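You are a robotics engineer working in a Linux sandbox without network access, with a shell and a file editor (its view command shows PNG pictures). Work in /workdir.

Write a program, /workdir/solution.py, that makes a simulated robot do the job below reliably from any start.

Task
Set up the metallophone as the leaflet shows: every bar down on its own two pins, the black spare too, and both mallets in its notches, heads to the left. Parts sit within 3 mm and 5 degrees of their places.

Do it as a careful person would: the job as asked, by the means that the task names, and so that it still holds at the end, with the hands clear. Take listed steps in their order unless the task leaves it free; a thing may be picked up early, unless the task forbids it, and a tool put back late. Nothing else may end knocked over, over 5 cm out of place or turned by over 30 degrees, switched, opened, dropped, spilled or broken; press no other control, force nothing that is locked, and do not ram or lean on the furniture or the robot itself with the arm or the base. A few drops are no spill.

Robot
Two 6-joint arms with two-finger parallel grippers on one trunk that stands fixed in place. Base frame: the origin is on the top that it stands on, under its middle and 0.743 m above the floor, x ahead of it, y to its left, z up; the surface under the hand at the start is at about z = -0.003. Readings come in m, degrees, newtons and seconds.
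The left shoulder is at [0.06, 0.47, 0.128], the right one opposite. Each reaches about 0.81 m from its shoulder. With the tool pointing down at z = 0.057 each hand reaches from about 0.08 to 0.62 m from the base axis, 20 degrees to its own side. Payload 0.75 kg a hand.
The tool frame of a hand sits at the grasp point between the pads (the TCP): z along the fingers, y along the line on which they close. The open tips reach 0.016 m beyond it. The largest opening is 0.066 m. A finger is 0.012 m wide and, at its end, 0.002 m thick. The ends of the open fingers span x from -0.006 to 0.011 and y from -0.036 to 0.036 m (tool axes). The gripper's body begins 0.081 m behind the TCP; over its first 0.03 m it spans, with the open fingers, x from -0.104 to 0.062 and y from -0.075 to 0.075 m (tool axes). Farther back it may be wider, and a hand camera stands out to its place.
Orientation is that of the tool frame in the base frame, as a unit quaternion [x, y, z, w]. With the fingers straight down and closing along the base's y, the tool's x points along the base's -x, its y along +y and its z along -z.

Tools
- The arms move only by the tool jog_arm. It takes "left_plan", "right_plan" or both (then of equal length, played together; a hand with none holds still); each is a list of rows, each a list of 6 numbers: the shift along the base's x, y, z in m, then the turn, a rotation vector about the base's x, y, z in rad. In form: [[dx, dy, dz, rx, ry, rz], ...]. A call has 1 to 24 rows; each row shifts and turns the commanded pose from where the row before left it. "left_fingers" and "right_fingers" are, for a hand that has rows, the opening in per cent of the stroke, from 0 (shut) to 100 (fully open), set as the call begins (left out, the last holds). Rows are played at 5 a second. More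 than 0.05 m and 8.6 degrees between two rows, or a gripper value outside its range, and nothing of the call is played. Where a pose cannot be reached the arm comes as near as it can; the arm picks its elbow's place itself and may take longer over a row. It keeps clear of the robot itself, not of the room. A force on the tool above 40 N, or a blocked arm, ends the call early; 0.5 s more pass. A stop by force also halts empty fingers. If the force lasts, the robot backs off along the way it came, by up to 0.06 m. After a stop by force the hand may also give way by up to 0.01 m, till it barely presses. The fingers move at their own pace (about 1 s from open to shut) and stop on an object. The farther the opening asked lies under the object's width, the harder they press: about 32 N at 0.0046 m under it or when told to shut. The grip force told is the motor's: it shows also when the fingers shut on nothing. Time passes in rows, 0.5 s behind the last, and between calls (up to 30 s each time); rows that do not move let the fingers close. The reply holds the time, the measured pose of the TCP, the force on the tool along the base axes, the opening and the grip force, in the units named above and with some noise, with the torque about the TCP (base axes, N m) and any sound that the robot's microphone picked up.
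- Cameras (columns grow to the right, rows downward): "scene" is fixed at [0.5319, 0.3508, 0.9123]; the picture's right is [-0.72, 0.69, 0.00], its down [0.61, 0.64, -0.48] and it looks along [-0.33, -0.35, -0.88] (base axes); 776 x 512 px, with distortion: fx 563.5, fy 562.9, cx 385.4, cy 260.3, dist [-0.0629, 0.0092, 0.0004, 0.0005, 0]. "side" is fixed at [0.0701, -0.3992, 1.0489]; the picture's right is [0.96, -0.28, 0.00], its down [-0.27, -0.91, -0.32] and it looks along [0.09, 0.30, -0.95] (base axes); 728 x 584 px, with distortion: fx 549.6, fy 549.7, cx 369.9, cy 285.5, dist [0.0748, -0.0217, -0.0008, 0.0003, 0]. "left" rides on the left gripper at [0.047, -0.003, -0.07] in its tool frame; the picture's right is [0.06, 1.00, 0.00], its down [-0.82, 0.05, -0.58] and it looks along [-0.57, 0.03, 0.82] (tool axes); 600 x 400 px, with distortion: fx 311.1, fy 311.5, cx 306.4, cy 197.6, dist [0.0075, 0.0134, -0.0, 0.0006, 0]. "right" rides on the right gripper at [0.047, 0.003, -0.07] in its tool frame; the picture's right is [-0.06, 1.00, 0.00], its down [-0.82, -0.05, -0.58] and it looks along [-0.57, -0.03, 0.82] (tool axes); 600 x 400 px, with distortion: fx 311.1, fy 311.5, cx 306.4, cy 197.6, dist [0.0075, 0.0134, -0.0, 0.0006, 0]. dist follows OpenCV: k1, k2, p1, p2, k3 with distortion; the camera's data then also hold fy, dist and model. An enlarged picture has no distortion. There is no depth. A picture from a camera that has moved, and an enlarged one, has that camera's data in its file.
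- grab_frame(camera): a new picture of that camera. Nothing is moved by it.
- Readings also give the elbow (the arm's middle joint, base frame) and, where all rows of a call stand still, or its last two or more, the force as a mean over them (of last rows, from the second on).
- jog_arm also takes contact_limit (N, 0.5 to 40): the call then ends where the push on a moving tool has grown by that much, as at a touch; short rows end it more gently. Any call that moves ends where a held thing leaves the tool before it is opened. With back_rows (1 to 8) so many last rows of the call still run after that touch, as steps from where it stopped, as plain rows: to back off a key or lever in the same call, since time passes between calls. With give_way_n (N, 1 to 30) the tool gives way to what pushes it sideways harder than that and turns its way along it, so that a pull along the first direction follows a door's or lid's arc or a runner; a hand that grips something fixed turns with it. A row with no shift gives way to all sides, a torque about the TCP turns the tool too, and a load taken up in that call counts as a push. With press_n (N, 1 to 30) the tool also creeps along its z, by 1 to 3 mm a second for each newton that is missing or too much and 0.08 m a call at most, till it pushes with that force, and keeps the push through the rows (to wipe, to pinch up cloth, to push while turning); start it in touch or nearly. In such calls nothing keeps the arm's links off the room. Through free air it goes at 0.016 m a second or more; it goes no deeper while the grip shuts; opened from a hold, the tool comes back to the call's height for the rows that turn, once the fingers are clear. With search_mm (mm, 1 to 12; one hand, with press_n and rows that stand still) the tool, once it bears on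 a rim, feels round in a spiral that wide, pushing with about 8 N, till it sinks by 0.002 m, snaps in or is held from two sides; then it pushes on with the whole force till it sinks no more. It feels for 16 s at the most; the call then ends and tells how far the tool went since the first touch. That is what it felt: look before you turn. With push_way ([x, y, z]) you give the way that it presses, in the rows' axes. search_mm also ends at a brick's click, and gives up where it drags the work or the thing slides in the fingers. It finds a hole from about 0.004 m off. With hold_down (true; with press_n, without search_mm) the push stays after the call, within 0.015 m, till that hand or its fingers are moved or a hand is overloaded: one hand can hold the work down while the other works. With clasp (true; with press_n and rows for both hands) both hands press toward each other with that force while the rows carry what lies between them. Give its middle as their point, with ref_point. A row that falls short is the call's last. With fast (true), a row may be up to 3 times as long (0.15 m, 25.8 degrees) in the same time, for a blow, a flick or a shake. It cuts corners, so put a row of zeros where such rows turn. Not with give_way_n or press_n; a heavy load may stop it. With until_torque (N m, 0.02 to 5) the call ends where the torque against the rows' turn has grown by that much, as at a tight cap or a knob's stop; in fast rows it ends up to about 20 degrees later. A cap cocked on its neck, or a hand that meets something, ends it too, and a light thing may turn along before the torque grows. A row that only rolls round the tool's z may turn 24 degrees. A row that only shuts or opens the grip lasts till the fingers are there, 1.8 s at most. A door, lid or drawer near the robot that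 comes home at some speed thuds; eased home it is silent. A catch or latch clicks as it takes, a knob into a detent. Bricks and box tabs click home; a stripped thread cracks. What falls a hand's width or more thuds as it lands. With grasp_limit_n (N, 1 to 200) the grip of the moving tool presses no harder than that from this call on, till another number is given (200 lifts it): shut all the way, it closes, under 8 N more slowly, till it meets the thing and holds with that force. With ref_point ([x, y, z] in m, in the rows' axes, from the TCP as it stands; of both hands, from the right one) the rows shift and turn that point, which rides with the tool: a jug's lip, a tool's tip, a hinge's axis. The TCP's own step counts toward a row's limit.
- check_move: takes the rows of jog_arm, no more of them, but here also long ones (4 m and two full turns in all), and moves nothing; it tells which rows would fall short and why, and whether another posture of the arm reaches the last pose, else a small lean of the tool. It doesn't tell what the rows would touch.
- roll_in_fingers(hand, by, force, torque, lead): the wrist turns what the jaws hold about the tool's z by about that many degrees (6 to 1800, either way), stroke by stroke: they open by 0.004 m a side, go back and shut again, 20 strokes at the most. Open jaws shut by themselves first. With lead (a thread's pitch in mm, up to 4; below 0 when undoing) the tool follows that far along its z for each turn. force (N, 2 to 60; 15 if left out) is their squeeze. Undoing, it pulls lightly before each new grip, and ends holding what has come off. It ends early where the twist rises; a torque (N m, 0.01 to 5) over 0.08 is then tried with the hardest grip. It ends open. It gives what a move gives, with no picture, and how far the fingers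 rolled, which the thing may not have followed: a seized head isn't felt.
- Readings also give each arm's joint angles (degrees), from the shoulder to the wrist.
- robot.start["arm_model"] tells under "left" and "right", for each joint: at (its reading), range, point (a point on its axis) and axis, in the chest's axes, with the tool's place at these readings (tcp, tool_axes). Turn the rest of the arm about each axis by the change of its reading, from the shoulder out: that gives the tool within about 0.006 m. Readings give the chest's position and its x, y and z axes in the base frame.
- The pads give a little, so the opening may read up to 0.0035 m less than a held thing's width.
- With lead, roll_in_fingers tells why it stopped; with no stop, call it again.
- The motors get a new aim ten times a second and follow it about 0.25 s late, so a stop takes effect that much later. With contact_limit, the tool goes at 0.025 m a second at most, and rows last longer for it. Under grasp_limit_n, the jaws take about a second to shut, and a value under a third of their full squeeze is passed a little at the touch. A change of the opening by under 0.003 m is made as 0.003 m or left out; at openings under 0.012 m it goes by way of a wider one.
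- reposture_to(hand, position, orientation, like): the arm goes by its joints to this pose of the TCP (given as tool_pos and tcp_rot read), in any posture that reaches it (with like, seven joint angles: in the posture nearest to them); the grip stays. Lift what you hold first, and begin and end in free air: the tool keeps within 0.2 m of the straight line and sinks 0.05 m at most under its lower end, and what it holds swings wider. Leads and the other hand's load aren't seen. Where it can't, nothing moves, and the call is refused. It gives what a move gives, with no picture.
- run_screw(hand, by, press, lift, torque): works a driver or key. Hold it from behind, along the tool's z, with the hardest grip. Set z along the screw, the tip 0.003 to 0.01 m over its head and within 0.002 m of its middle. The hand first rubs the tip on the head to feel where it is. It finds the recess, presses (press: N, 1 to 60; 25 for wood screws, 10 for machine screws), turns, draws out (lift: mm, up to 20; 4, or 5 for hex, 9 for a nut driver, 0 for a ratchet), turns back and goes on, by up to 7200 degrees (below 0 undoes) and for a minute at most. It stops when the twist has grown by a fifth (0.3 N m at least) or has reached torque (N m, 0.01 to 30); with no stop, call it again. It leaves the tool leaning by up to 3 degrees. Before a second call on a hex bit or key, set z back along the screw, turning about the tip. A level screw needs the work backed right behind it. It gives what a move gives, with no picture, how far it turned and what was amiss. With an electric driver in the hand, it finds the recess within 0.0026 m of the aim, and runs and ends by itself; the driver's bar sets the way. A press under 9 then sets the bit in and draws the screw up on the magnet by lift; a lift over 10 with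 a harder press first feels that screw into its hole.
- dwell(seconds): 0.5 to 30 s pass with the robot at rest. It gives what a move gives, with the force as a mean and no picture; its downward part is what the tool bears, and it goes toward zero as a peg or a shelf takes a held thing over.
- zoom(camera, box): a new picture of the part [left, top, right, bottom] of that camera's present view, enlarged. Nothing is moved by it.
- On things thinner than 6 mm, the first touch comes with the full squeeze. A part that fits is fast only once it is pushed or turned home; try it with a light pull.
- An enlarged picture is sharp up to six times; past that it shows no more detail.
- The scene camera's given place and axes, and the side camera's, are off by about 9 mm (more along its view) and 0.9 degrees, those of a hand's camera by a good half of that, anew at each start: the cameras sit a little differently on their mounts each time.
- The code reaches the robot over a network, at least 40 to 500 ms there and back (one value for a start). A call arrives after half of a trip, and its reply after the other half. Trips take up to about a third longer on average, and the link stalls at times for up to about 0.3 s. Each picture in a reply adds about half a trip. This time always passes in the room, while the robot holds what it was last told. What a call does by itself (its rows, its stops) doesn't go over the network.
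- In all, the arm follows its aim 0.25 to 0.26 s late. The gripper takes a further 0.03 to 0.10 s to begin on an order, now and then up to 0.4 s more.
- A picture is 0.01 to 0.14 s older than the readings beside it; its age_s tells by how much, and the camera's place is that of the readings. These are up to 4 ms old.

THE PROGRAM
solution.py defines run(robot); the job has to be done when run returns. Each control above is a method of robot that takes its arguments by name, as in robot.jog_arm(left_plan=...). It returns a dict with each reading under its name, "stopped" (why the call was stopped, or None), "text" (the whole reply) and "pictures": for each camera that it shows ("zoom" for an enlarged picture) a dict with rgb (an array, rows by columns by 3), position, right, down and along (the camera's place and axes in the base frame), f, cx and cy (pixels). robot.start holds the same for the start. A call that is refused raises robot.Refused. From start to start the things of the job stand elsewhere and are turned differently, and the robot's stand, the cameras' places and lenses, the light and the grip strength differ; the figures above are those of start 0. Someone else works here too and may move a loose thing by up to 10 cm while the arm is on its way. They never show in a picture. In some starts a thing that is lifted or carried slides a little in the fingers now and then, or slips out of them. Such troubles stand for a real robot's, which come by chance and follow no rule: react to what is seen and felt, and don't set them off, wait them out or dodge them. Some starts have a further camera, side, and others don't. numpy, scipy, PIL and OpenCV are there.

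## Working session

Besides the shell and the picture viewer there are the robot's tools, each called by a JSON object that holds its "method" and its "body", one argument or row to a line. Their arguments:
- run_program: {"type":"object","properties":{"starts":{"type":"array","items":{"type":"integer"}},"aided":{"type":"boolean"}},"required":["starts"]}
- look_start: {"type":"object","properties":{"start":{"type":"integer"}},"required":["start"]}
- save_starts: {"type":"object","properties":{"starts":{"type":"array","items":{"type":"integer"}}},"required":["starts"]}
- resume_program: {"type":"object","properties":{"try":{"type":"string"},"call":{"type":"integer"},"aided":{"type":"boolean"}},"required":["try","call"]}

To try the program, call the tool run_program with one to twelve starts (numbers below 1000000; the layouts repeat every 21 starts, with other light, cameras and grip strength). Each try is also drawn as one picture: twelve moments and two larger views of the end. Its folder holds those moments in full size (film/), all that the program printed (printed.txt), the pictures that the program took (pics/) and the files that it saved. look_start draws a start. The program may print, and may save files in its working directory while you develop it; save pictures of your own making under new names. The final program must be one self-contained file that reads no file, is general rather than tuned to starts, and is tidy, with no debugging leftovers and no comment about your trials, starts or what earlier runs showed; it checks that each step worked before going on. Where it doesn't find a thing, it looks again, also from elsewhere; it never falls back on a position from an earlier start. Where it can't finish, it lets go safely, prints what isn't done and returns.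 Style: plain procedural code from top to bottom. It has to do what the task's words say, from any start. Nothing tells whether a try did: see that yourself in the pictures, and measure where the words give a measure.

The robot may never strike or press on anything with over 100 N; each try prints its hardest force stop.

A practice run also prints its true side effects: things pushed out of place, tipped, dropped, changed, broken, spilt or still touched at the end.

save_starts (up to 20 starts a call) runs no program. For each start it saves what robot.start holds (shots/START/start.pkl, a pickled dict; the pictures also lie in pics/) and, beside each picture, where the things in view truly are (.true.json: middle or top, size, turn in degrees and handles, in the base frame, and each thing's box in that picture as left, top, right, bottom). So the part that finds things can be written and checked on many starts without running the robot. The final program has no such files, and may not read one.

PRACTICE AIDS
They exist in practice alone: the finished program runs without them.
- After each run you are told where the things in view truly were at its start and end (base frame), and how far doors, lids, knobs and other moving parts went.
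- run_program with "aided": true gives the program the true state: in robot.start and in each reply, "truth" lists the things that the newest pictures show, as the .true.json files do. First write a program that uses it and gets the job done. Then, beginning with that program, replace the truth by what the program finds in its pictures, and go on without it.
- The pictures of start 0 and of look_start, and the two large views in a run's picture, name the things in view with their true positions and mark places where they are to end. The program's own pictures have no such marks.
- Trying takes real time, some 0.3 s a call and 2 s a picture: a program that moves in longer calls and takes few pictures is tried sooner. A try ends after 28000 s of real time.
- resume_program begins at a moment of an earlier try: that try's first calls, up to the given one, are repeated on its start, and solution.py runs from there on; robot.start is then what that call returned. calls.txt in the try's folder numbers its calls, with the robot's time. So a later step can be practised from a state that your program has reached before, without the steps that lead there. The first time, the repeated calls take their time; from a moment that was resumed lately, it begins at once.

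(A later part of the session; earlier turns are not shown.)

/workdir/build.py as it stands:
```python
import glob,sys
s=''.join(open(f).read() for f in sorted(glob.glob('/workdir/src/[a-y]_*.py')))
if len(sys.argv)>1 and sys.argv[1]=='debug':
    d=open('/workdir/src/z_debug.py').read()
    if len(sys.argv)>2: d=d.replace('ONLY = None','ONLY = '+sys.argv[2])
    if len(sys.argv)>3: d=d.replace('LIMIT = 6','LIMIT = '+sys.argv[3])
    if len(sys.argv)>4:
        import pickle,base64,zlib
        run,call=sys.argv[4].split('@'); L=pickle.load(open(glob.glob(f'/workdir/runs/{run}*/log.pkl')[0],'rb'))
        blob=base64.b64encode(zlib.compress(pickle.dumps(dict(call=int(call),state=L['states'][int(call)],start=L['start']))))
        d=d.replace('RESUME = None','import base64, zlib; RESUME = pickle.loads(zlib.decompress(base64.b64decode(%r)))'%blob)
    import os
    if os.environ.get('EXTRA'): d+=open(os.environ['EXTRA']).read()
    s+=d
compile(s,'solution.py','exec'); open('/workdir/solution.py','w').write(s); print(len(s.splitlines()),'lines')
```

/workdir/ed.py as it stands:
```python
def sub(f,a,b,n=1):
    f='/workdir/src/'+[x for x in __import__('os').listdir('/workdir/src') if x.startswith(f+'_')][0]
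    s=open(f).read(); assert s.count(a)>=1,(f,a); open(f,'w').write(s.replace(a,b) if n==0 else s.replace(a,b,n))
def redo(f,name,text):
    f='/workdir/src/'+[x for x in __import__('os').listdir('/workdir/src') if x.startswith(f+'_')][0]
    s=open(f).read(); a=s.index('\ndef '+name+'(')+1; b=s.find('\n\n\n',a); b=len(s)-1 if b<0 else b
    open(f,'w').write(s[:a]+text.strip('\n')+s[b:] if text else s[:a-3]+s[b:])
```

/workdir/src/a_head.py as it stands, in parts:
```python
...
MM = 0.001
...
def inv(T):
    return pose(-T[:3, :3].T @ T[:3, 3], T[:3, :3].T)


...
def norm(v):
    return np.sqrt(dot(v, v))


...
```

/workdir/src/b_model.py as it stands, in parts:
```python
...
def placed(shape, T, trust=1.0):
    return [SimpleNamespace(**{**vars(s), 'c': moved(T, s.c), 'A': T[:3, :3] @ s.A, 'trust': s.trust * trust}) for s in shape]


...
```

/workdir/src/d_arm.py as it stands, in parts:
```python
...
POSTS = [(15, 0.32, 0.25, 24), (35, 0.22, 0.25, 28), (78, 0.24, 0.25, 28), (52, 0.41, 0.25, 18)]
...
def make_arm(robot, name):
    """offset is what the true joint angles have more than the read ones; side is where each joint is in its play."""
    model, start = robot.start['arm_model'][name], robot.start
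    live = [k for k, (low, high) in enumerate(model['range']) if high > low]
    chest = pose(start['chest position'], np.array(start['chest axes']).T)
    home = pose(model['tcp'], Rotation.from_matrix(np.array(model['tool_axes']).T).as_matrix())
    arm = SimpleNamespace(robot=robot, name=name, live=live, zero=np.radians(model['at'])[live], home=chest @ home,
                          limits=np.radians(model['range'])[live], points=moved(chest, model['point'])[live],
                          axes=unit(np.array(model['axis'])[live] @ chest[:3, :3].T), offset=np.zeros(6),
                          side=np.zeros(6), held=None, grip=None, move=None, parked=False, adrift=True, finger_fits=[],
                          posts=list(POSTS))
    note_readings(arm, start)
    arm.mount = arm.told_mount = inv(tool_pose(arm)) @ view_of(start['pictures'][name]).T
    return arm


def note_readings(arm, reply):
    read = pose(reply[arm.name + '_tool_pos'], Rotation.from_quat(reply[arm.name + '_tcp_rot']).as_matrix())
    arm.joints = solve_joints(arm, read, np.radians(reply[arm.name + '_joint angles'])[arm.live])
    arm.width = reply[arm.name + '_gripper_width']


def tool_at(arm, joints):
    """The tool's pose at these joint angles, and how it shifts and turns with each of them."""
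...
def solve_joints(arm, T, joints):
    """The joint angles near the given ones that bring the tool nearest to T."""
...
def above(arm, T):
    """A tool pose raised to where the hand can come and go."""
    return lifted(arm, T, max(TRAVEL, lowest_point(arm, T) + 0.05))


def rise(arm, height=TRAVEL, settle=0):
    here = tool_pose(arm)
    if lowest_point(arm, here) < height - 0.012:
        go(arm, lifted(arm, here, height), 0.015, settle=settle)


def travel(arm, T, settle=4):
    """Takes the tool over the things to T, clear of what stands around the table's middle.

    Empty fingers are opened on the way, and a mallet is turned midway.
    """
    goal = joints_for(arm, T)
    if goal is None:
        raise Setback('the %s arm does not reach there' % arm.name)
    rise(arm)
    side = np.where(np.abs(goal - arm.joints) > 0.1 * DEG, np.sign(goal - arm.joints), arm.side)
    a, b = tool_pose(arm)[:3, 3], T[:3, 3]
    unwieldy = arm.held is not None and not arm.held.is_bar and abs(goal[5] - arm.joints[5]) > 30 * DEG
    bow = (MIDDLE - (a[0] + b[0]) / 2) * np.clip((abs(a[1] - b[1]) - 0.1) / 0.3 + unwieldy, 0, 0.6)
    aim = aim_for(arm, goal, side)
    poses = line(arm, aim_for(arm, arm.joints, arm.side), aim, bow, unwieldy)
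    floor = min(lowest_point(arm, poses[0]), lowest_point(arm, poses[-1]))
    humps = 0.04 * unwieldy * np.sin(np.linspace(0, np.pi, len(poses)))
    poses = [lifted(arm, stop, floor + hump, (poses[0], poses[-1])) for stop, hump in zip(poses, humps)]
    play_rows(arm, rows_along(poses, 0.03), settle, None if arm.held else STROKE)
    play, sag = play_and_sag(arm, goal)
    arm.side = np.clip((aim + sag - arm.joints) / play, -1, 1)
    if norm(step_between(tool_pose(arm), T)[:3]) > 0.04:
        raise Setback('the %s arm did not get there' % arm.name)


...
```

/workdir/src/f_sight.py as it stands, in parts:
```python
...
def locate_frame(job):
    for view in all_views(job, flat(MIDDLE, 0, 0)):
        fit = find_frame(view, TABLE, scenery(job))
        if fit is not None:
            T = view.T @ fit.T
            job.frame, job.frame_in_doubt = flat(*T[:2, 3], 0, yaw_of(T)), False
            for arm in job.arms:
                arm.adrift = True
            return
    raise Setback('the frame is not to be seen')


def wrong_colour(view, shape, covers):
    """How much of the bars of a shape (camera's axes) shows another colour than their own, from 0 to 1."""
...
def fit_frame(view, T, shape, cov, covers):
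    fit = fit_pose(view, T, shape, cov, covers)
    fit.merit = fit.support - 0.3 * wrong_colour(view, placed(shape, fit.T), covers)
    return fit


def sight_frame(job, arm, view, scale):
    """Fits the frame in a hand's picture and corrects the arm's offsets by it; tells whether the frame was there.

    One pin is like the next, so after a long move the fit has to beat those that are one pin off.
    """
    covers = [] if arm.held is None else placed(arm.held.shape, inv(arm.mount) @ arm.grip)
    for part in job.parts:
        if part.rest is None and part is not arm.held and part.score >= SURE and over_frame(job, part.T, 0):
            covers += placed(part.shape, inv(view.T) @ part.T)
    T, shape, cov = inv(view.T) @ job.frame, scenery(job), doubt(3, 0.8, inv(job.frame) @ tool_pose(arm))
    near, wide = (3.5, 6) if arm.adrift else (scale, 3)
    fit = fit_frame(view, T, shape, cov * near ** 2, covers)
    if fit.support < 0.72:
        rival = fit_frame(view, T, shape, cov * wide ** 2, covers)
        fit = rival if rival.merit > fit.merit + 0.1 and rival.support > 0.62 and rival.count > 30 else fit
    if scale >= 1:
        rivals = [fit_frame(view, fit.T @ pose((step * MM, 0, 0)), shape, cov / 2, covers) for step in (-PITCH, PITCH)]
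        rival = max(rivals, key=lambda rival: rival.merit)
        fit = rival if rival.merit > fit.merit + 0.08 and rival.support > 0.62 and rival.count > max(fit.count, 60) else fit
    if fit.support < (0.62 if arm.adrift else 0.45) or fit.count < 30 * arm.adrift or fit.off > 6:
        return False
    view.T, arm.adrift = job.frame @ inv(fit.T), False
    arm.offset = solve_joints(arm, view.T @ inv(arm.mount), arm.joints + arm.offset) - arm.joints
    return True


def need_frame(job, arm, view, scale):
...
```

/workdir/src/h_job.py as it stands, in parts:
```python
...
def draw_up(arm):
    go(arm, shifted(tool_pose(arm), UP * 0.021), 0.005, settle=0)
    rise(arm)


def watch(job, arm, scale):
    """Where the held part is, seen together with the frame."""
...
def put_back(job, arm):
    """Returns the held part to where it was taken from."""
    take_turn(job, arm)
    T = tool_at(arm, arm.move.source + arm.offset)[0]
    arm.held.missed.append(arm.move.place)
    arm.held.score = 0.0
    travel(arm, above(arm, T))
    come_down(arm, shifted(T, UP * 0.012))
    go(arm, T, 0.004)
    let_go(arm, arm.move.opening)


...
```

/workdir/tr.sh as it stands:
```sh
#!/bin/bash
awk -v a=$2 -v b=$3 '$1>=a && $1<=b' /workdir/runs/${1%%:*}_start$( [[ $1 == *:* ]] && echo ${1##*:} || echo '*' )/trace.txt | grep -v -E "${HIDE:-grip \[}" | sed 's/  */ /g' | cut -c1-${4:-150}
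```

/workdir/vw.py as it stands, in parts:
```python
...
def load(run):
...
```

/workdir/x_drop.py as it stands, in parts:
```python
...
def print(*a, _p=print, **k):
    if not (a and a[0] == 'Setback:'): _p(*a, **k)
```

```bash
cd /workdir && HIDE="spot|worth|seat\?|red sup" ./tr.sh 039:108 129 150 130 | grep -v " go r\|tip \|grip" | head -30; python3 vw.py 039:108 3 0.9 132 133 135; grep -E "^ *(44[0-9]|45[0-9]|46[0-2]) .*(frame sup|travel)" runs/039_start107/trace.txt | tr -s ' ' | cut -c1-110
```

```text
 129 276.1 deliver
 130 279.6 travel r [ 199.1 -134.7 107. ] left [ 4.7 -0.3 -4.3] [0.2 0.2 0.1] w 18.9
 131 279.6 fit#132 frame sup 0.61 n 105 off 5.4 [-1.7 -9.6 15.4] [-0.6 -0.7 0.2] 
 131 279.6 fit#133 frame sup 0.60 n 103 off 1.9 [-1.6 -8.7 15.7] [ 0.2 -1. 0.2] 
 131 279.6 fit#134 frame sup 0.54 n 103 off 1.1 [-0.2 1.8 0.9] [-0.1 0. 0. ] 
 131 279.6 fit#135 frame sup 0.87 n 110 off 0.9 [-0.2 -1.6 0.4] [ 0.1 0. -0. ] 
 131 279.6 seat_load
 132 284.6 down r [ 198.8 -134.7 78.6] left [-1.3 -0.7 -0.8] [ 0.2 0.3 -0.1] w 18.9
 133 284.6 fit#137 frame sup 0.94 n 157 off 2.2 [-1.6 0.6 -2.7] [ 0.8 0.8 -0.3] 
 133 284.6 misfit 0.54 [18.4 17.8]
 135 287.3 fit#139 frame sup 0.90 n 154 off 1.0 [-0.1 -0.5 -1.6] [-0. 0.4 -0.1] 
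 135 287.3 misfit 1.26 [6.6 6.5]
 136 289.4 slip_in True
 136 289.4 let_go
 139 293.9 inspect
 140 295.6 travel r [ 185.7 -135. 109.9] left [ 0.8 -0. 2.6] [ 0.3 0.2 -0.3] w 65.9
 141 295.6 fit#140 frame sup 0.96 n 277 off 0.8 [-0.8 1.7 2. ] [ 0.1 -0.1 0.1] 
 141 295.6 fit#141 frame sup 0.61 n 203 off 2.9 [-1. 1.5 3.8] [-1.1 0. -0.1] 
 141 295.6 fit#142 frame sup 0.75 n 171 off 3.1 [ 2. -1.8 -3.9] [ 0.9 -0.2 0.1] 
 141 295.6 misfit 1.38 [1.1 1. ]
 141 295.6 at [ 225.4 -134.9 45.1] yaw 90.2 tilt -0.0 roll -0 SEATED
 141 295.6 advance ======== long orange bar
 141 295.6 plan right cost 3.1 way 1 place 18 open 40 lean 0 seat
 141 295.6 inspect
 142 302.8 travel r [ 278.5 -276.2 104. ] left [ 0.8 -0.6 3.7] [ 0.5 -0.8 0.2] w 65.9
 143 302.8 misfit 241.78 [-27.5 -27.5]
 143 302.8 fit#148 orange sup 0.98 n 156 off 0.9 [0.1 1.7 1.6] [ 0.2 -0.1 -1.3] 1.0 1.0 0.8
 143 302.8 fit#149 yellow sup 0.83 n 121 off 0.8 [1.7 0.2 0.4] [-0.5 -0.1 -0.4] 0.8 0.9 0.9
 143 302.8 fit#150 blue sup 0.94 n 84 off 2.7 [ 3.1 -15.9 -14.9] [ 3.5 -1.1 -0.3] 0.9 1.0 1.0
 143 302.8 at [ 287.1 -311.2 19.6] yaw 1.8 tilt 0.2 roll 0 
(300, 300)
 440 987.2 fit#339 frame sup 0.78 n 312 off 1.7 [-0.9 -3.8 2. ] [-0.2 0.9 0. ] 
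 440 987.2 fit#340 frame sup 0.44 n 181 off 1.4 [-1. -1.2 -0.9] [ 0.3 0.2 -0.3] 
 440 987.2 fit#341 frame sup 0.53 n 200 off 1.9 [-0.7 1.7 -1. ] [-0.3 0.3 0.5] 
 441 994.4 travel r [ 327.9 -437. 220. ] left [-4.5 -0.3 -0.6] [-0.1 0.5 -0.4] w 66.1
 442 994.4 fit#345 frame sup 0.63 n 136 off 0.3 [-1. 0.7 -0.1] [-0.1 -0.1 -0.2] 
 443 1002.0 travel l [357.1 13.1 103.7] left [ 0.8 -0.7 0.5] [ 0.9 0.6 -0.4] w 66.1
 444 1002.0 fit#346 frame sup 0.80 n 269 off 2.9 [8.3 0.7 2.2] [0.2 0.2 0.4] 
 444 1002.0 fit#347 frame sup 0.46 n 172 off 1.2 [0.6 1.4 0.8] [-0.2 -0.2 0.2] 
 444 1002.0 fit#348 frame sup 0.42 n 135 off 1.7 [-2.2 -2.1 -1.2] [ 0.1 0. -0.4] 
 445 1007.4 travel l [337.7 9.7 120.3] left [ -0.6 1.3 -11.2] [0.9 0.7 0.4] w 66.1
 446 1007.4 fit#356 frame sup 0.77 n 271 off 5.7 [-16.2 -1.7 -5.8] [ 0.4 0.3 -1.7] 
 446 1007.4 fit#357 frame sup 0.43 n 157 off 0.8 [0.2 1.7 0.3] [ 0.1 -0.1 0.1] 
 446 1007.4 fit#358 frame sup 0.44 n 141 off 3.2 [-3.1 -0.5 -4.3] [-0. 1.1 0.2] 
 447 1011.7 travel l [358.4 9.4 124.4] left [ 0.7 1.3 -2. ] [-0.1 -0.1 0.4] w 66.1
 448 1011.7 fit#359 frame sup 0.82 n 277 off 2.1 [6.1 0.4 2.2] [-0.1 0.1 0.5] 
 448 1011.7 fit#360 frame sup 0.47 n 170 off 1.2 [ 0.4 -0.5 0.4] [ 0.4 -0.2 0.1] 
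 448 1011.7 fit#361 frame sup 0.49 n 151 off 1.6 [-1.4 0.5 -2.2] [0.1 0.6 0.2] 
 449 1016.1 travel l [361.6 82.8 116.5] left [ 1.4 -0.5 0.9] [-0.5 -0.3 -0. ] w 66.1
 462 1041.2 travel l [207.2 55.2 107.7] left [1.4 1.5 2.4] [-0.2 -0.5 -0.1] w 5.2
```

View /workdir/m0.png

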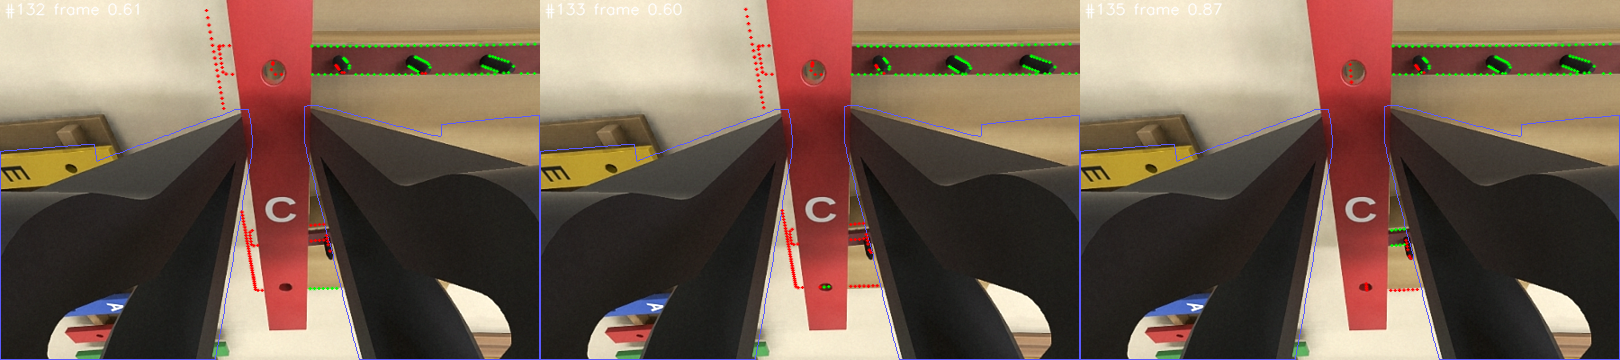

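```bash
cd /workdir && cat > t69.py <<'E'
from vw import *
from collections import defaultdict
runs=[d.split('/')[-1] for d in sorted(glob.glob('runs/0[23]*')) if os.path.exists(d+'/log.pkl') and int(d[5:8]) in (27,29,33,37,39)]
E=[]
for r in runs:
    L=load(r[:3]+':'+r.split('start')[1])
    if 'start' not in L: continue
    st=L['start']; 
    for p in st['pictures'].values(): p['rgb']=np.zeros(p['rgb'],np.uint8)
    arms={n:make_arm(SimpleNamespace(start=st),n) for n in('left','right')}
    for a,m in zip(arms.values(),L['state']['mounts']): a.mount=m; a.mem=[]; a.frame=None
    G=defaultdict(list)
    for k,f in enumerate(L['fits']):
        if f['what']=='frame' and f['caller'] in('sight_frame','<listcomp>') and f['n'] in L['pics']: G[f['n']].append(f)
    for n,F in G.items():
        name=L['pics'][n].split('_')[-1][:-4]
        if name not in arms: continue
        a=arms[name]; rep=[m for m in L['moves'] if m[0]<n][-1][2]; note_readings(a,rep)
        frame=F[0]['VT']@F[0]['T0']
        if a.frame is None or norm((frame-a.frame)[:3,3])>1e-5: a.mem=[]; a.frame=frame
        f=max(F[:-2] if len(F)>2 else F,key=lambda f:f['support'])
        if len(F)>2:
            g=max(F[-2:],key=lambda f:f['support'])
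            if g['support']>f['support']+0.1: f=g
        if f['support']<0.7: continue
        tool=frame@inv(f['T'])@inv(a.mount)
        old=a.mem[-1][1] if a.mem else np.zeros(6)
        off=solve_joints(a,tool,a.joints+old)-a.joints
        if len(F)>2 and len(a.mem)>=3:
            J=np.array([m[0] for m in a.mem]); O=np.array([m[1] for m in a.mem]); C=np.array([m[2] for m in a.mem])
            d=norm((J-a.joints)*[1,1,1,1,1,0.5])
            if d[-1]>0.3:
                preds=[old,O[d.argmin()],np.average(O,0,C),np.average(O,0,C/(0.1+d)**2),np.average(O,0,C/(0.1+d)**4)]
                e=[frame[:3,:3].T@(tool_at(a,a.joints+o)[0]-tool)[:3,3]/MM for o in preds]
                E.append(e)
                if abs(e[0][0])>11: print(r,n,'d %.1f near %.1f'%(d[-1],d.min()),*[np.round(x) for x in e])
        a.mem.append((a.joints.copy(),off,min(f['count'],200)))
E=np.abs(np.array(E)); print(E.shape)
for k,name in enumerate(['last','nearest','mean','w2','w4']): print(name,'x: med/95/max',np.percentile(E[:,k,0],[50,95,100]).round(1),'all',np.percentile(norm(E[:,k]),[50,95,100]).round(1))
E
python3 t69.py
```

```text
033_start15 732 d 2.4 near 0.2 [-17.  29. -20.] [ 0. -2.  0.] [ 2.  2. -2.] [ 4.  1. -1.] [ 4.  0. -1.]
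033_start19 420 d 1.3 near 1.2 [ 15.   4. -13.] [ 12.   4. -12.] [ 15.   4. -12.] [ 14.   4. -11.] [ 12.   4. -10.]
037_start117 720 d 1.8 near 0.8 [ 13.  -5. -11.] [0. 1. 1.] [ 2.  1. -2.] [ 2.  1. -1.] [1. 1. 0.]
039_start107 446 d 0.8 near 0.5 [-13.  -4.  -5.] [ 4. -3.  2.] [1. 2. 3.] [-0. -0.  1.] [-1. -1. -0.]
039_start107 463 d 1.1 near 0.3 [-20.  -0.  -8.] [-0. -1. -0.] [-4.  2.  0.] [-4.  1. -0.] [-2. -0. -0.]
039_start108 94 d 1.2 near 1.2 [-18.  -3.   5.] [-18.  -3.   5.] [-15.  -4.   6.] [-15.  -4.   6.] [-16.  -4.   6.]
039_start108 131 d 1.5 near 0.9 [ 24. -11.  14.] [ 5. -3. -2.] [ 9. -5.  3.] [ 8. -4.  2.] [ 7. -4.  1.]
(542, 5, 3)
last x: med/95/max [ 1.8  7.4 24.3] all [ 3.7 11.4 39.3]
nearest x: med/95/max [ 1.   4.6 18. ] all [ 2.   7.1 19.1]
mean x: med/95/max [ 1.6  5.9 14.8] all [ 3.2  9.2 19.3]
w2 x: med/95/max [ 1.1  5.2 15.2] all [ 2.4  7.6 17.8]
w4 x: med/95/max [ 0.9  4.9 15.7] all [ 1.9  7.1 17.1]
```

```bash
cd /workdir && cat > e9.py <<'E'
from ed import *
sub('d','''    """offset is what the true joint angles have more than the read ones; side is where each joint is in its play."""''',
'''    """offset is what the true joint angles have more than the read ones, and known holds those found in past postures.

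    side is where each joint is in its play.
    """''')
sub('d',"posts=list(POSTS))","known=[], posts=list(POSTS))")
sub('d','''def travel(''','''def likely_offset(arm, joints):
    """The arm's offsets in a posture, judged by those that were found in like ones."""
    if not arm.known:
        return arm.offset
    postures, offsets, weights = (np.array(column) for column in zip(*arm.known))
    return np.average(offsets, 0, weights / (0.1 + norm((postures - joints) * [1, 1, 1, 1, 1, 0.5])) ** 4)


def travel(''')
sub('d','''    rise(arm)
    side = np.where(np.abs(goal''','''    rise(arm)
    offset = likely_offset(arm, goal)
    goal, arm.offset = np.clip(goal + arm.offset - offset, *arm.limits.T), offset
    side = np.where(np.abs(goal''')
sub('f',"                arm.adrift = True\n","                arm.adrift, arm.known = True, []\n")
sub('f','''arm.joints + arm.offset) - arm.joints
''','''arm.joints + arm.offset) - arm.joints
    if fit.support > 0.7:
        arm.known.append((arm.joints, arm.offset, min(fit.count, 200)))
''')
sub('f','''    fit.merit = fit.support - 0.3 * wrong_colour(view, placed(shape, fit.T), covers)
''','''    fit.wrong = wrong_colour(view, placed(shape, fit.T), covers)
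    fit.merit = fit.support - 0.3 * fit.wrong
''')
sub('f','''        fit = rival if rival.merit > fit.merit + 0.08 and rival.support > 0.62 and rival.count > max(fit.count, 60) else fit
''','''        least = max(fit.count, 30 if fit.wrong > rival.wrong + 0.4 else 60)
        fit = rival if rival.merit > fit.merit + 0.08 and rival.support > 0.62 and rival.count > least else fit
''')
sub('h','''    T = tool_at(arm, arm.move.source + arm.offset)[0]
    arm.held.missed.append(arm.move.place)
    arm.held.score = 0.0
    travel(arm, above(arm, T))
''','''    arm.held.missed.append(arm.move.place)
    arm.held.score = 0.0
    travel(arm, above(arm, tool_at(arm, arm.move.source + arm.offset)[0]))
    T = tool_at(arm, arm.move.source + arm.offset)[0]
''')
E
python3 e9.py; python3 build.py debug None 25
```

```text
2182 lines
```

{"method": "run_program", "body": {
  "starts": [42,43,44,45,46,47,48,49,50,51]
}}

```text
start 42: the program ran to its end; ended at 1303 s after 528 calls; force stops 0; side effects: none; picture: runs/040_start42/film.png
truly, at the start (base frame, m): metallophone frame middle [0.287, -0.088, 0.026], turned -96.0 degrees; long red bar middle [0.141, 0.233, 0.015], turned 7.0 degrees; long orange bar middle [0.309, -0.453, 0.015], turned 23.0 degrees; long yellow bar middle [0.275, 0.249, 0.015], turned 7.0 degrees; long green bar middle [0.475, -0.383, 0.015], turned 23.0 degrees; long teal bar middle [0.051, 0.222, 0.015], turned 7.0 degrees; long blue bar middle [0.392, -0.418, 0.015], turned 23.0 degrees; long purple bar middle [0.319, 0.255, 0.015], turned 7.0 degrees; short red bar middle [0.433, -0.401, 0.015], turned 23.0 degrees; short orange bar middle [0.185, 0.238, 0.015], turned 7.0 degrees; short yellow bar middle [0.267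, -0.47, 0.015], turned 23.0 degrees; short green bar middle [0.516, -0.366, 0.015], turned 23.0 degrees; short teal bar middle [0.096, 0.228, 0.015], turned 7.0 degrees; short blue bar middle [0.35, -0.436, 0.015], turned 23.0 degrees; spare black bar middle [0.23, 0.244, 0.015], turned 7.0 degrees; ball mallet middle [0.457, -0.088, 0.018], turned -89.0 degrees
truly, at the end (base frame, m): metallophone frame middle [0.287, -0.088, 0.026], turned -96.0 degrees; long red bar middle [0.33, 0.071, 0.043], turned -96.0 degrees; long orange bar middle [0.328, 0.043, 0.043], turned -95.0 degrees; long yellow bar middle [0.324, 0.018, 0.043], turned -96.0 degrees; long green bar middle [0.322, -0.009, 0.043], turned -96.0 degrees; long teal bar middle [0.319, -0.037, 0.043], turned -97.0 degrees; long blue bar middle [0.316, -0.063, 0.043], turned -96.0 degrees; long purple bar middle [0.314, -0.091, 0.043], turned -96.0 degrees; short red bar middle [0.312, -0.118, 0.043], turned -96.0 degrees; short orange bar middle [0.309, -0.144, 0.043], turned -96.0 degrees; short yellow bar middle [0.306, -0.17, 0.043], turned -96.0 degrees; short green bar middle [0.304, -0.198, 0.043], turned -95.0 degrees; short teal bar middle [0.302, -0.226, 0.043], turned -96.0 degrees; short blue bar middle [0.299, -0.253, 0.043], turned -95.0 degrees; spare black bar middle [0.38, -0.209, 0.023], turned 175.0 degrees; ball mallet middle [0.215, -0.082, 0.025], turned -95.0 degrees
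The metallophone is set up.
setbacks 0 calls 528 pics 165 robot time 1300 real 1551

start 43: the program ran to its end; ended at 1275 s after 569 calls; force stops 0; side effects: none; picture: runs/040_start43/film.png
truly, at the start (base frame, m): metallophone frame middle [0.272, -0.001, 0.021], turned 102.0 degrees; long red bar middle [0.311, 0.363, 0.011], turned 11.0 degrees; long orange bar middle [0.239, -0.378, 0.011], turned 15.0 degrees; long yellow bar middle [0.443, 0.389, 0.011], turned 11.0 degrees; long green bar middle [0.412, -0.331, 0.011], turned 15.0 degrees; long teal bar middle [0.222, 0.345, 0.011], turned 11.0 degrees; long blue bar middle [0.326, -0.355, 0.011], turned 15.0 degrees; long purple bar middle [0.487, 0.397, 0.011], turned 11.0 degrees; short red bar middle [0.369, -0.343, 0.011], turned 15.0 degrees; short orange bar middle [0.355, 0.371, 0.011], turned 11.0 degrees; short yellow bar middle [0.195, -0.39, 0.011], turned 15.0 degrees; short green bar middle [0.456, -0.319, 0.011], turned 15.0 degrees; short teal bar middle [0.266, 0.354, 0.011], turned 11.0 degrees; short blue bar middle [0.291, -0.425, 0.006], turned -157.0 degrees; spare black bar middle [0.399, 0.38, 0.011], turned 11.0 degrees; ball mallet middle [0.44, -0.062, 0.013], turned -81.0 degrees
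truly, at the end (base frame, m): metallophone frame middle [0.272, -0.003, 0.021], turned 102.0 degrees; long red bar middle [0.279, -0.168, 0.039], turned 102.0 degrees; long orange bar middle [0.273, -0.141, 0.039], turned 101.0 degrees; long yellow bar middle [0.267, -0.114, 0.039], turned 102.0 degrees; long green bar middle [0.262, -0.089, 0.039], turned 102.0 degrees; long teal bar middle [0.258, -0.063, 0.039], turned 102.0 degrees; long blue bar middle [0.25, -0.036, 0.039], turned 102.0 degrees; long purple bar middle [0.245, -0.01, 0.039], turned 102.0 degrees; short red bar middle [0.241, 0.017, 0.039], turned 102.0 degrees; short orange bar middle [0.234, 0.043, 0.039], turned 102.0 degrees; short yellow bar middle [0.229, 0.069, 0.039], turned 102.0 degrees; short green bar middle [0.223, 0.096, 0.039], turned 102.0 degrees; short teal bar middle [0.219, 0.123, 0.039], turned 102.0 degrees; short blue bar middle [0.213, 0.15, 0.039], turned 101.0 degrees; spare black bar middle [0.147, 0.086, 0.019], turned 12.0 degrees; ball mallet middle [0.373, 0.018, 0.02], turned 102.0 degrees
Setback: the right arm is at the end of its reach
Setback: the right arm is at the end of its reach
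The metallophone is set up.
setbacks 2 calls 569 pics 182 robot time 1273 real 1620

start 44: the program ran to its end; ended at 1136 s after 519 calls; force stops 0; side effects: none; picture: runs/040_start44/film.png
truly, at the start (base frame, m): metallophone frame middle [0.282, 0.036, 0.025], turned -77.0 degrees; long red bar middle [0.392, 0.374, 0.014], turned 5.0 degrees; long orange bar middle [0.182, -0.278, 0.014], turned -22.0 degrees; long yellow bar middle [0.526, 0.386, 0.014], turned 5.0 degrees; long green bar middle [0.349, -0.345, 0.014], turned -22.0 degrees; long teal bar middle [0.302, 0.366, 0.014], turned 5.0 degrees; long blue bar middle [0.266, -0.311, 0.014], turned -22.0 degrees; long purple bar middle [0.571, 0.39, 0.014], turned 5.0 degrees; short red bar middle [0.308, -0.328, 0.014], turned -22.0 degrees; short orange bar middle [0.437, 0.378, 0.014], turned 5.0 degrees; short yellow bar middle [0.14, -0.262, 0.014], turned -22.0 degrees; short green bar middle [0.391, -0.361, 0.014], turned -22.0 degrees; short teal bar middle [0.347, 0.37, 0.014], turned 5.0 degrees; short blue bar middle [0.258, -0.253, 0.011], turned 165.0 degrees; spare black bar middle [0.481, 0.382, 0.014], turned 5.0 degrees; ball mallet middle [0.481, 0.08, 0.017], turned -88.0 degrees
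truly, at the end (base frame, m): metallophone frame middle [0.282, 0.036, 0.025], turned -77.0 degrees; long red bar middle [0.273, 0.2, 0.042], turned -77.0 degrees; long orange bar middle [0.277, 0.174, 0.042], turned -77.0 degrees; long yellow bar middle [0.283, 0.148, 0.042], turned -77.0 degrees; long green bar middle [0.29, 0.122, 0.042], turned -77.0 degrees; long teal bar middle [0.297, 0.095, 0.042], turned -77.0 degrees; long blue bar middle [0.302, 0.069, 0.042], turned -77.0 degrees; long purple bar middle [0.308, 0.042, 0.042], turned -77.0 degrees; short red bar middle [0.315, 0.016, 0.042], turned -77.0 degrees; short orange bar middle [0.321, -0.01, 0.042], turned -77.0 degrees; short yellow bar middle [0.326, -0.036, 0.042], turned -77.0 degrees; short green bar middle [0.332, -0.063, 0.042], turned -76.0 degrees; short teal bar middle [0.339, -0.089, 0.042], turned -77.0 degrees; short blue bar middle [0.344, -0.117, 0.042], turned -77.0 degrees; spare black bar middle [0.409, -0.051, 0.022], turned -167.0 degrees; ball mallet middle [0.213, 0.017, 0.024], turned -77.0 degrees
Setback: the fingers did not get down beside the long green bar
The metallophone is set up.
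setbacks 1 calls 519 pics 162 robot time 1134 real 1420

start 45: the program ran to its end; ended at 1503 s after 565 calls; force stops 0; side effects: none; picture: runs/040_start45/film.png
truly, at the start (base frame, m): metallophone frame middle [0.244, 0.012, 0.02], turned 91.0 degrees; long red bar middle [0.415, 0.34, 0.01], turned 12.0 degrees; long orange bar middle [0.273, -0.321, 0.01], turned 3.0 degrees; long yellow bar middle [0.547, 0.369, 0.01], turned 12.0 degrees; long green bar middle [0.453, -0.313, 0.01], turned 3.0 degrees; long teal bar middle [0.327, 0.321, 0.01], turned 12.0 degrees; long blue bar middle [0.363, -0.317, 0.01], turned 3.0 degrees; long purple bar middle [0.591, 0.379, 0.01], turned 12.0 degrees; short red bar middle [0.408, -0.315, 0.01], turned 3.0 degrees; short orange bar middle [0.459, 0.35, 0.01], turned 12.0 degrees; short yellow bar middle [0.228, -0.323, 0.01], turned 3.0 degrees; short green bar middle [0.498, -0.311, 0.01], turned 3.0 degrees; short teal bar middle [0.371, 0.33, 0.01], turned 12.0 degrees; short blue bar middle [0.345, -0.406, -0.003], turned 17.0 degrees; spare black bar middle [0.503, 0.359, 0.01], turned 12.0 degrees; ball mallet middle [0.482, 0.081, 0.013], turned -93.0 degrees
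truly, at the end (base frame, m): metallophone frame middle [0.244, 0.011, 0.02], turned 91.0 degrees; long red bar middle [0.218, -0.152, 0.038], turned 91.0 degrees; long orange bar middle [0.218, -0.125, 0.038], turned 91.0 degrees; long yellow bar middle [0.217, -0.098, 0.038], turned 91.0 degrees; long green bar middle [0.218, -0.071, 0.038], turned 91.0 degrees; long teal bar middle [0.217, -0.044, 0.038], turned 91.0 degrees; long blue bar middle [0.218, -0.017, 0.038], turned 91.0 degrees; long purple bar middle [0.216, 0.01, 0.038], turned 91.0 degrees; short red bar middle [0.217, 0.037, 0.038], turned 91.0 degrees; short orange bar middle [0.217, 0.064, 0.038], turned 91.0 degrees; short yellow bar middle [0.215, 0.092, 0.038], turned 91.0 degrees; short green bar middle [0.214, 0.118, 0.038], turned 91.0 degrees; short teal bar middle [0.214, 0.146, 0.038], turned 91.0 degrees; short blue bar middle [0.215, 0.173, 0.038], turned 91.0 degrees; spare black bar middle [0.137, 0.123, 0.018], turned 1.0 degrees; ball mallet middle [0.316, 0.014, 0.02], turned 90.0 degrees
Setback: the long red bar is not seen in the fingers
Setback: the long red bar is not seen in the fingers
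The metallophone is set up.
setbacks 2 calls 565 pics 182 robot time 1498 real 1762

start 46: the program ran to its end; ended at 1418 s after 603 calls; force stops 0; side effects: none; picture: runs/040_start46/film.png
truly, at the start (base frame, m): metallophone frame middle [0.341, -0.079, 0.024], turned 103.0 degrees; long red bar middle [0.259, 0.265, 0.013], turned 4.0 degrees; long orange bar middle [0.321, -0.441, 0.013], turned -4.0 degrees; long yellow bar middle [0.394, 0.273, 0.013], turned 4.0 degrees; long green bar middle [0.501, -0.453, 0.013], turned -4.0 degrees; long teal bar middle [0.169, 0.259, 0.013], turned 4.0 degrees; long blue bar middle [0.411, -0.447, 0.013], turned -4.0 degrees; long purple bar middle [0.439, 0.276, 0.013], turned 4.0 degrees; short red bar middle [0.456, -0.45, 0.013], turned -4.0 degrees; short orange bar middle [0.304, 0.268, 0.013], turned 4.0 degrees; short yellow bar middle [0.276, -0.438, 0.013], turned -4.0 degrees; short green bar middle [0.546, -0.456, 0.013], turned -4.0 degrees; short teal bar middle [0.214, 0.262, 0.013], turned 4.0 degrees; short blue bar middle [0.366, -0.444, 0.013], turned -4.0 degrees; spare black bar middle [0.349, 0.271, 0.013], turned 4.0 degrees; ball mallet middle [0.522, -0.075, 0.016], turned -88.0 degrees
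truly, at the end (base frame, m): metallophone frame middle [0.341, -0.079, 0.024], turned 103.0 degrees; long red bar middle [0.351, -0.244, 0.041], turned 103.0 degrees; long orange bar middle [0.345, -0.217, 0.041], turned 103.0 degrees; long yellow bar middle [0.338, -0.191, 0.041], turned 103.0 degrees; long green bar middle [0.332, -0.164, 0.041], turned 103.0 degrees; long teal bar middle [0.326, -0.139, 0.041], turned 103.0 degrees; long blue bar middle [0.32, -0.112, 0.041], turned 103.0 degrees; long purple bar middle [0.314, -0.086, 0.041], turned 103.0 degrees; short red bar middle [0.308, -0.06, 0.041], turned 103.0 degrees; short orange bar middle [0.302, -0.033, 0.041], turned 103.0 degrees; short yellow bar middle [0.296, -0.007, 0.041], turned 103.0 degrees; short green bar middle [0.29, 0.019, 0.041], turned 103.0 degrees; short teal bar middle [0.284, 0.045, 0.041], turned 103.0 degrees; short blue bar middle [0.277, 0.073, 0.041], turned 103.0 degrees; spare black bar middle [0.213, 0.007, 0.021], turned 13.0 degrees; ball mallet middle [0.412, -0.062, 0.023], turned 103.0 degrees
Setback: the fingers did not get hold of the second mallet
The metallophone is set up.
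setbacks 1 calls 603 pics 182 robot time 1414 real 1728

start 47: the program ran to its end; ended at 1587 s after 670 calls; force stops 0; side effects: none; picture: runs/040_start47/film.png
truly, at the start (base frame, m): metallophone frame middle [0.249, -0.121, 0.023], turned -106.0 degrees; long red bar middle [0.274, 0.247, 0.012], turned -23.0 degrees; long orange bar middle [0.325, -0.436, 0.012], turned -17.0 degrees; long yellow bar middle [0.398, 0.194, 0.012], turned -23.0 degrees; long green bar middle [0.497, -0.489, 0.012], turned -17.0 degrees; long teal bar middle [0.191, 0.282, 0.012], turned -23.0 degrees; long blue bar middle [0.411, -0.462, 0.012], turned -17.0 degrees; long purple bar middle [0.439, 0.177, 0.012], turned -23.0 degrees; short red bar middle [0.454, -0.475, 0.012], turned -17.0 degrees; short orange bar middle [0.315, 0.23, 0.012], turned -23.0 degrees; short yellow bar middle [0.282, -0.422, 0.012], turned -17.0 degrees; short green bar middle [0.54, -0.502, 0.012], turned -17.0 degrees; short teal bar middle [0.232, 0.265, 0.012], turned -23.0 degrees; short blue bar middle [0.368, -0.449, 0.012], turned -17.0 degrees; spare black bar middle [0.357, 0.212, 0.012], turned -23.0 degrees; ball mallet middle [0.45, -0.121, 0.015], turned -91.0 degrees
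truly, at the end (base frame, m): metallophone frame middle [0.25, -0.12, 0.023], turned -106.0 degrees; long red bar middle [0.323, 0.028, 0.04], turned -107.0 degrees; long orange bar middle [0.313, 0.003, 0.04], turned -106.0 degrees; long yellow bar middle [0.307, -0.024, 0.04], turned -107.0 degrees; long green bar middle [0.299, -0.049, 0.04], turned -106.0 degrees; long teal bar middle [0.292, -0.076, 0.04], turned -107.0 degrees; long blue bar middle [0.283, -0.101, 0.04], turned -106.0 degrees; long purple bar middle [0.275, -0.126, 0.04], turned -106.0 degrees; short red bar middle [0.268, -0.153, 0.04], turned -106.0 degrees; short orange bar middle [0.261, -0.179, 0.04], turned -106.0 degrees; short yellow bar middle [0.254, -0.205, 0.04], turned -106.0 degrees; short green bar middle [0.245, -0.231, 0.04], turned -106.0 degrees; short teal bar middle [0.238, -0.256, 0.04], turned -106.0 degrees; short blue bar middle [0.23, -0.284, 0.04], turned -106.0 degrees; spare black bar middle [0.317, -0.257, 0.02], turned 163.0 degrees; ball mallet middle [0.18, -0.101, 0.022], turned -107.0 degrees
Setback: the left arm was stopped: stopped in row 8 (left hand): the held thing left the tool; the commanded pose is now the measured one
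Setback: the second mallet is not seen in the fingers
Setback: the second mallet is not seen in the fingers
Setback: the frame is not where it was
Setback: the second mallet is not seen in the fingers
Setback: the second mallet is not seen in the fingers
Setback: the second mallet is not seen in the fingers
The metallophone is set up.
setbacks 7 calls 670 pics 210 robot time 1584 real 1973

start 48: the program ran to its end; ended at 1177 s after 502 calls; force stops 0; side effects: none; picture: runs/040_start48/film.png
truly, at the start (base frame, m): metallophone frame middle [0.2, -0.058, 0.022], turned -92.0 degrees; long red bar middle [0.152, 0.277, 0.011], turned 0.0 degrees; long orange bar middle [0.21, -0.369, 0.011], turned -19.0 degrees; long yellow bar middle [0.287, 0.277, 0.011], turned 0.0 degrees; long green bar middle [0.38, -0.426, 0.011], turned -19.0 degrees; long teal bar middle [0.062, 0.278, 0.011], turned 0.0 degrees; long blue bar middle [0.295, -0.398, 0.011], turned -19.0 degrees; long purple bar middle [0.332, 0.277, 0.011], turned 0.0 degrees; short red bar middle [0.338, -0.412, 0.011], turned -19.0 degrees; short orange bar middle [0.197, 0.277, 0.011], turned 0.0 degrees; short yellow bar middle [0.167, -0.354, 0.011], turned -19.0 degrees; short green bar middle [0.423, -0.441, 0.011], turned -19.0 degrees; short teal bar middle [0.107, 0.278, 0.011], turned 0.0 degrees; short blue bar middle [0.252, -0.383, 0.011], turned -19.0 degrees; spare black bar middle [0.242, 0.277, 0.011], turned 0.0 degrees; ball mallet middle [0.362, -0.063, 0.014], turned -92.0 degrees
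truly, at the end (base frame, m): metallophone frame middle [0.2, -0.057, 0.022], turned -92.0 degrees; long red bar middle [0.233, 0.104, 0.039], turned -92.0 degrees; long orange bar middle [0.233, 0.078, 0.039], turned -92.0 degrees; long yellow bar middle [0.231, 0.05, 0.039], turned -92.0 degrees; long green bar middle [0.229, 0.024, 0.039], turned -92.0 degrees; long teal bar middle [0.23, -0.003, 0.039], turned -92.0 degrees; long blue bar middle [0.229, -0.03, 0.039], turned -92.0 degrees; long purple bar middle [0.228, -0.058, 0.039], turned -93.0 degrees; short red bar middle [0.226, -0.085, 0.039], turned -91.0 degrees; short orange bar middle [0.225, -0.113, 0.039], turned -92.0 degrees; short yellow bar middle [0.225, -0.139, 0.039], turned -93.0 degrees; short green bar middle [0.225, -0.165, 0.039], turned -92.0 degrees; short teal bar middle [0.224, -0.192, 0.039], turned -92.0 degrees; short blue bar middle [0.223, -0.219, 0.039], turned -92.0 degrees; spare black bar middle [0.3, -0.172, 0.019], turned 178.0 degrees; ball mallet middle [0.127, -0.056, 0.021], turned -92.0 degrees
The metallophone is set up.
setbacks 0 calls 502 pics 151 robot time 1174 real 1493

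start 49: the program ran to its end; ended at 1232 s after 525 calls; force stops 0; side effects: none; picture: runs/040_start49/film.png
truly, at the start (base frame, m): metallophone frame middle [0.255, -0.053, 0.019], turned -71.0 degrees; long red bar middle [0.196, 0.283, 0.009], turned 22.0 degrees; long orange bar middle [0.216, -0.366, 0.009], turned -16.0 degrees; long yellow bar middle [0.321, 0.332, 0.009], turned 22.0 degrees; long green bar middle [0.389, -0.417, 0.009], turned -16.0 degrees; long teal bar middle [0.112, 0.25, 0.009], turned 22.0 degrees; long blue bar middle [0.302, -0.391, 0.009], turned -16.0 degrees; long purple bar middle [0.363, 0.349, 0.009], turned 22.0 degrees; short red bar middle [0.346, -0.404, 0.009], turned -16.0 degrees; short orange bar middle [0.237, 0.299, 0.009], turned 22.0 degrees; short yellow bar middle [0.173, -0.353, 0.009], turned -16.0 degrees; short green bar middle [0.432, -0.429, 0.009], turned -16.0 degrees; short teal bar middle [0.154, 0.266, 0.009], turned 22.0 degrees; short blue bar middle [0.26, -0.401, 0.007], turned 151.0 degrees; spare black bar middle [0.279, 0.316, 0.009], turned 22.0 degrees; ball mallet middle [0.46, 0.014, 0.011], turned -90.0 degrees
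truly, at the end (base frame, m): metallophone frame middle [0.255, -0.053, 0.019], turned -71.0 degrees; long red bar middle [0.229, 0.109, 0.037], turned -71.0 degrees; long orange bar middle [0.236, 0.084, 0.037], turned -71.0 degrees; long yellow bar middle [0.245, 0.059, 0.037], turned -71.0 degrees; long green bar middle [0.254, 0.033, 0.037], turned -71.0 degrees; long teal bar middle [0.262, 0.007, 0.037], turned -71.0 degrees; long blue bar middle [0.271, -0.018, 0.037], turned -71.0 degrees; long purple bar middle [0.281, -0.043, 0.037], turned -71.0 degrees; short red bar middle [0.289, -0.069, 0.037], turned -71.0 degrees; short orange bar middle [0.297, -0.095, 0.037], turned -71.0 degrees; short yellow bar middle [0.305, -0.12, 0.037], turned -71.0 degrees; short green bar middle [0.315, -0.146, 0.037], turned -71.0 degrees; short teal bar middle [0.323, -0.171, 0.037], turned -71.0 degrees; short blue bar middle [0.333, -0.199, 0.037], turned -71.0 degrees; spare black bar middle [0.388, -0.125, 0.017], turned -161.0 degrees; ball mallet middle [0.187, -0.078, 0.018], turned -71.0 degrees
The metallophone is set up.
setbacks 0 calls 525 pics 158 robot time 1229 real 1514

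start 50: the program ran to its end; ended at 1355 s after 512 calls; force stops 0; side effects: none; picture: runs/040_start50/film.png
truly, at the start (base frame, m): metallophone frame middle [0.305, 0.052, 0.028], turned -94.0 degrees; long red bar middle [0.409, 0.377, 0.018], turned -2.0 degrees; long orange bar middle [0.216, -0.339, 0.018], turned 1.0 degrees; long yellow bar middle [0.544, 0.372, 0.018], turned -2.0 degrees; long green bar middle [0.396, -0.336, 0.018], turned 1.0 degrees; long teal bar middle [0.319, 0.381, 0.018], turned -2.0 degrees; long blue bar middle [0.306, -0.337, 0.018], turned 1.0 degrees; long purple bar middle [0.589, 0.37, 0.018], turned -2.0 degrees; short red bar middle [0.351, -0.336, 0.018], turned 1.0 degrees; short orange bar middle [0.454, 0.375, 0.018], turned -2.0 degrees; short yellow bar middle [0.171, -0.339, 0.018], turned 1.0 degrees; short green bar middle [0.441, -0.335, 0.018], turned 1.0 degrees; short teal bar middle [0.364, 0.379, 0.018], turned -2.0 degrees; short blue bar middle [0.273, -0.266, 0.011], turned 162.0 degrees; spare black bar middle [0.499, 0.374, 0.018], turned -2.0 degrees; ball mallet middle [0.46, -0.005, 0.02], turned -91.0 degrees
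truly, at the end (base frame, m): metallophone frame middle [0.305, 0.053, 0.028], turned -94.0 degrees; long red bar middle [0.342, 0.212, 0.046], turned -94.0 degrees; long orange bar middle [0.34, 0.185, 0.046], turned -94.0 degrees; long yellow bar middle [0.339, 0.158, 0.046], turned -94.0 degrees; long green bar middle [0.337, 0.133, 0.046], turned -94.0 degrees; long teal bar middle [0.336, 0.106, 0.046], turned -94.0 degrees; long blue bar middle [0.335, 0.078, 0.046], turned -94.0 degrees; long purple bar middle [0.332, 0.052, 0.046], turned -94.0 degrees; short red bar middle [0.329, 0.025, 0.046], turned -94.0 degrees; short orange bar middle [0.329, -0.002, 0.046], turned -93.0 degrees; short yellow bar middle [0.327, -0.029, 0.046], turned -94.0 degrees; short green bar middle [0.324, -0.056, 0.046], turned -94.0 degrees; short teal bar middle [0.322, -0.083, 0.046], turned -94.0 degrees; short blue bar middle [0.32, -0.111, 0.046], turned -93.0 degrees; spare black bar middle [0.4, -0.065, 0.026], turned 176.0 degrees; ball mallet middle [0.233, 0.057, 0.027], turned -94.0 degrees
The metallophone is set up.
setbacks 0 calls 512 pics 159 robot time 1350 real 1540

start 51: the program ran to its end; ended at 1173 s after 513 calls; force stops 0; side effects: none; picture: runs/040_start51/film.png
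truly, at the start (base frame, m): metallophone frame middle [0.26, 0.041, 0.024], turned 0.0 degrees; long red bar middle [0.325, 0.344, 0.014], turned 17.0 degrees; long orange bar middle [0.198, -0.215, 0.014], turned -22.0 degrees; long yellow bar middle [0.454, 0.383, 0.014], turned 17.0 degrees; long green bar middle [0.365, -0.283, 0.014], turned -22.0 degrees; long teal bar middle [0.239, 0.317, 0.014], turned 17.0 degrees; long blue bar middle [0.282, -0.249, 0.014], turned -22.0 degrees; long purple bar middle [0.497, 0.397, 0.014], turned 17.0 degrees; short red bar middle [0.324, -0.266, 0.014], turned -22.0 degrees; short orange bar middle [0.368, 0.357, 0.014], turned 17.0 degrees; short yellow bar middle [0.157, -0.199, 0.014], turned -22.0 degrees; short green bar middle [0.407, -0.3, 0.014], turned -22.0 degrees; short teal bar middle [0.282, 0.33, 0.014], turned 17.0 degrees; short blue bar middle [0.228, -0.311, 0.006], turned -15.0 degrees; spare black bar middle [0.411, 0.37, 0.014], turned 17.0 degrees; ball mallet middle [0.494, 0.008, 0.016], turned -97.0 degrees
truly, at the end (base frame, m): metallophone frame middle [0.259, 0.041, 0.024], turned 0.0 degrees; long red bar middle [0.096, 0.07, 0.042], turned 0.0 degrees; long orange bar middle [0.124, 0.069, 0.042], turned -1.0 degrees; long yellow bar middle [0.15, 0.07, 0.042], turned 0.0 degrees; long green bar middle [0.177, 0.069, 0.042], turned 0.0 degrees; long teal bar middle [0.204, 0.067, 0.042], turned 0.0 degrees; long blue bar middle [0.231, 0.068, 0.042], turned 0.0 degrees; long purple bar middle [0.258, 0.068, 0.042], turned 0.0 degrees; short red bar middle [0.285, 0.067, 0.042], turned 0.0 degrees; short orange bar middle [0.312, 0.067, 0.042], turned 0.0 degrees; short yellow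 bar middle [0.339, 0.067, 0.042], turned 0.0 degrees; short green bar middle [0.366, 0.068, 0.042], turned 0.0 degrees; short teal bar middle [0.393, 0.068, 0.042], turned 0.0 degrees; short blue bar middle [0.42, 0.068, 0.042], turned 0.0 degrees; spare black bar middle [0.373, 0.144, 0.022], turned -91.0 degrees; ball mallet middle [0.26, -0.033, 0.023], turned 0.0 degrees
The metallophone is set up.
setbacks 0 calls 513 pics 172 robot time 1166 real 1458
```

```bash
cd /workdir && ls runs/040_start47 runs/040_start47/film | head -30; for s in 43 44 45 46 47; do echo == $s; grep -E "SETBACK" runs/040_start$s/trace.txt | tr -s ' ' | cut -c1-100; done; ls *.py *.sh | grep -v "^t[0-9]" | tr '\n' ' '
```

```text
runs/040_start47:
calls.txt
film
film.png
log.pkl
pics
printed.txt
solution.py
trace.txt

runs/040_start47/film:
00_0s.png
01_48s.png
02_106s.png
03_161s.png
04_257s.png
05_356s.png
06_549s.png
07_765s.png
08_956s.png
09_1122s.png
10_1389s.png
11_1587s.png
== 43
 494 1102.1 SETBACK the right arm is at the end of its reach
 499 1113.2 SETBACK the right arm is at the end of its reach
== 44
 156 351.9 SETBACK the fingers did not get down beside the long green bar
== 45
 57 158.5 SETBACK the long red bar is not seen in the fingers
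 59 162.1 SETBACK the long red bar is not seen in the fingers
== 46
 521 1232.7 SETBACK the fingers did not get hold of the second mallet
== 47
 27 74.3 SETBACK the left arm was stopped: stopped in row 8 (left hand): the held thing left the too
 511 1213.7 SETBACK the second mallet is not seen in the fingers
 514 1219.7 SETBACK the second mallet is not seen in the fingers
 541 1287.2 SETBACK the frame is not where it was
 560 1332.6 SETBACK the second mallet is not seen in the fingers
 581 1386.2 SETBACK the second mallet is not seen in the fingers
 583 1388.9 SETBACK the second mallet is not seen in the fingers
ba.py build.py dev.py dr.py ds.py e1.py e2.py e3.py e4.py e5.py e6.py e7.py e8.py e9.py ed.py exp1.py exp2.py explib.py mont.py sm.sh solution.py tab.py tr.sh tri.py tt.py vw.py x_drop.py x_flip.py 
```

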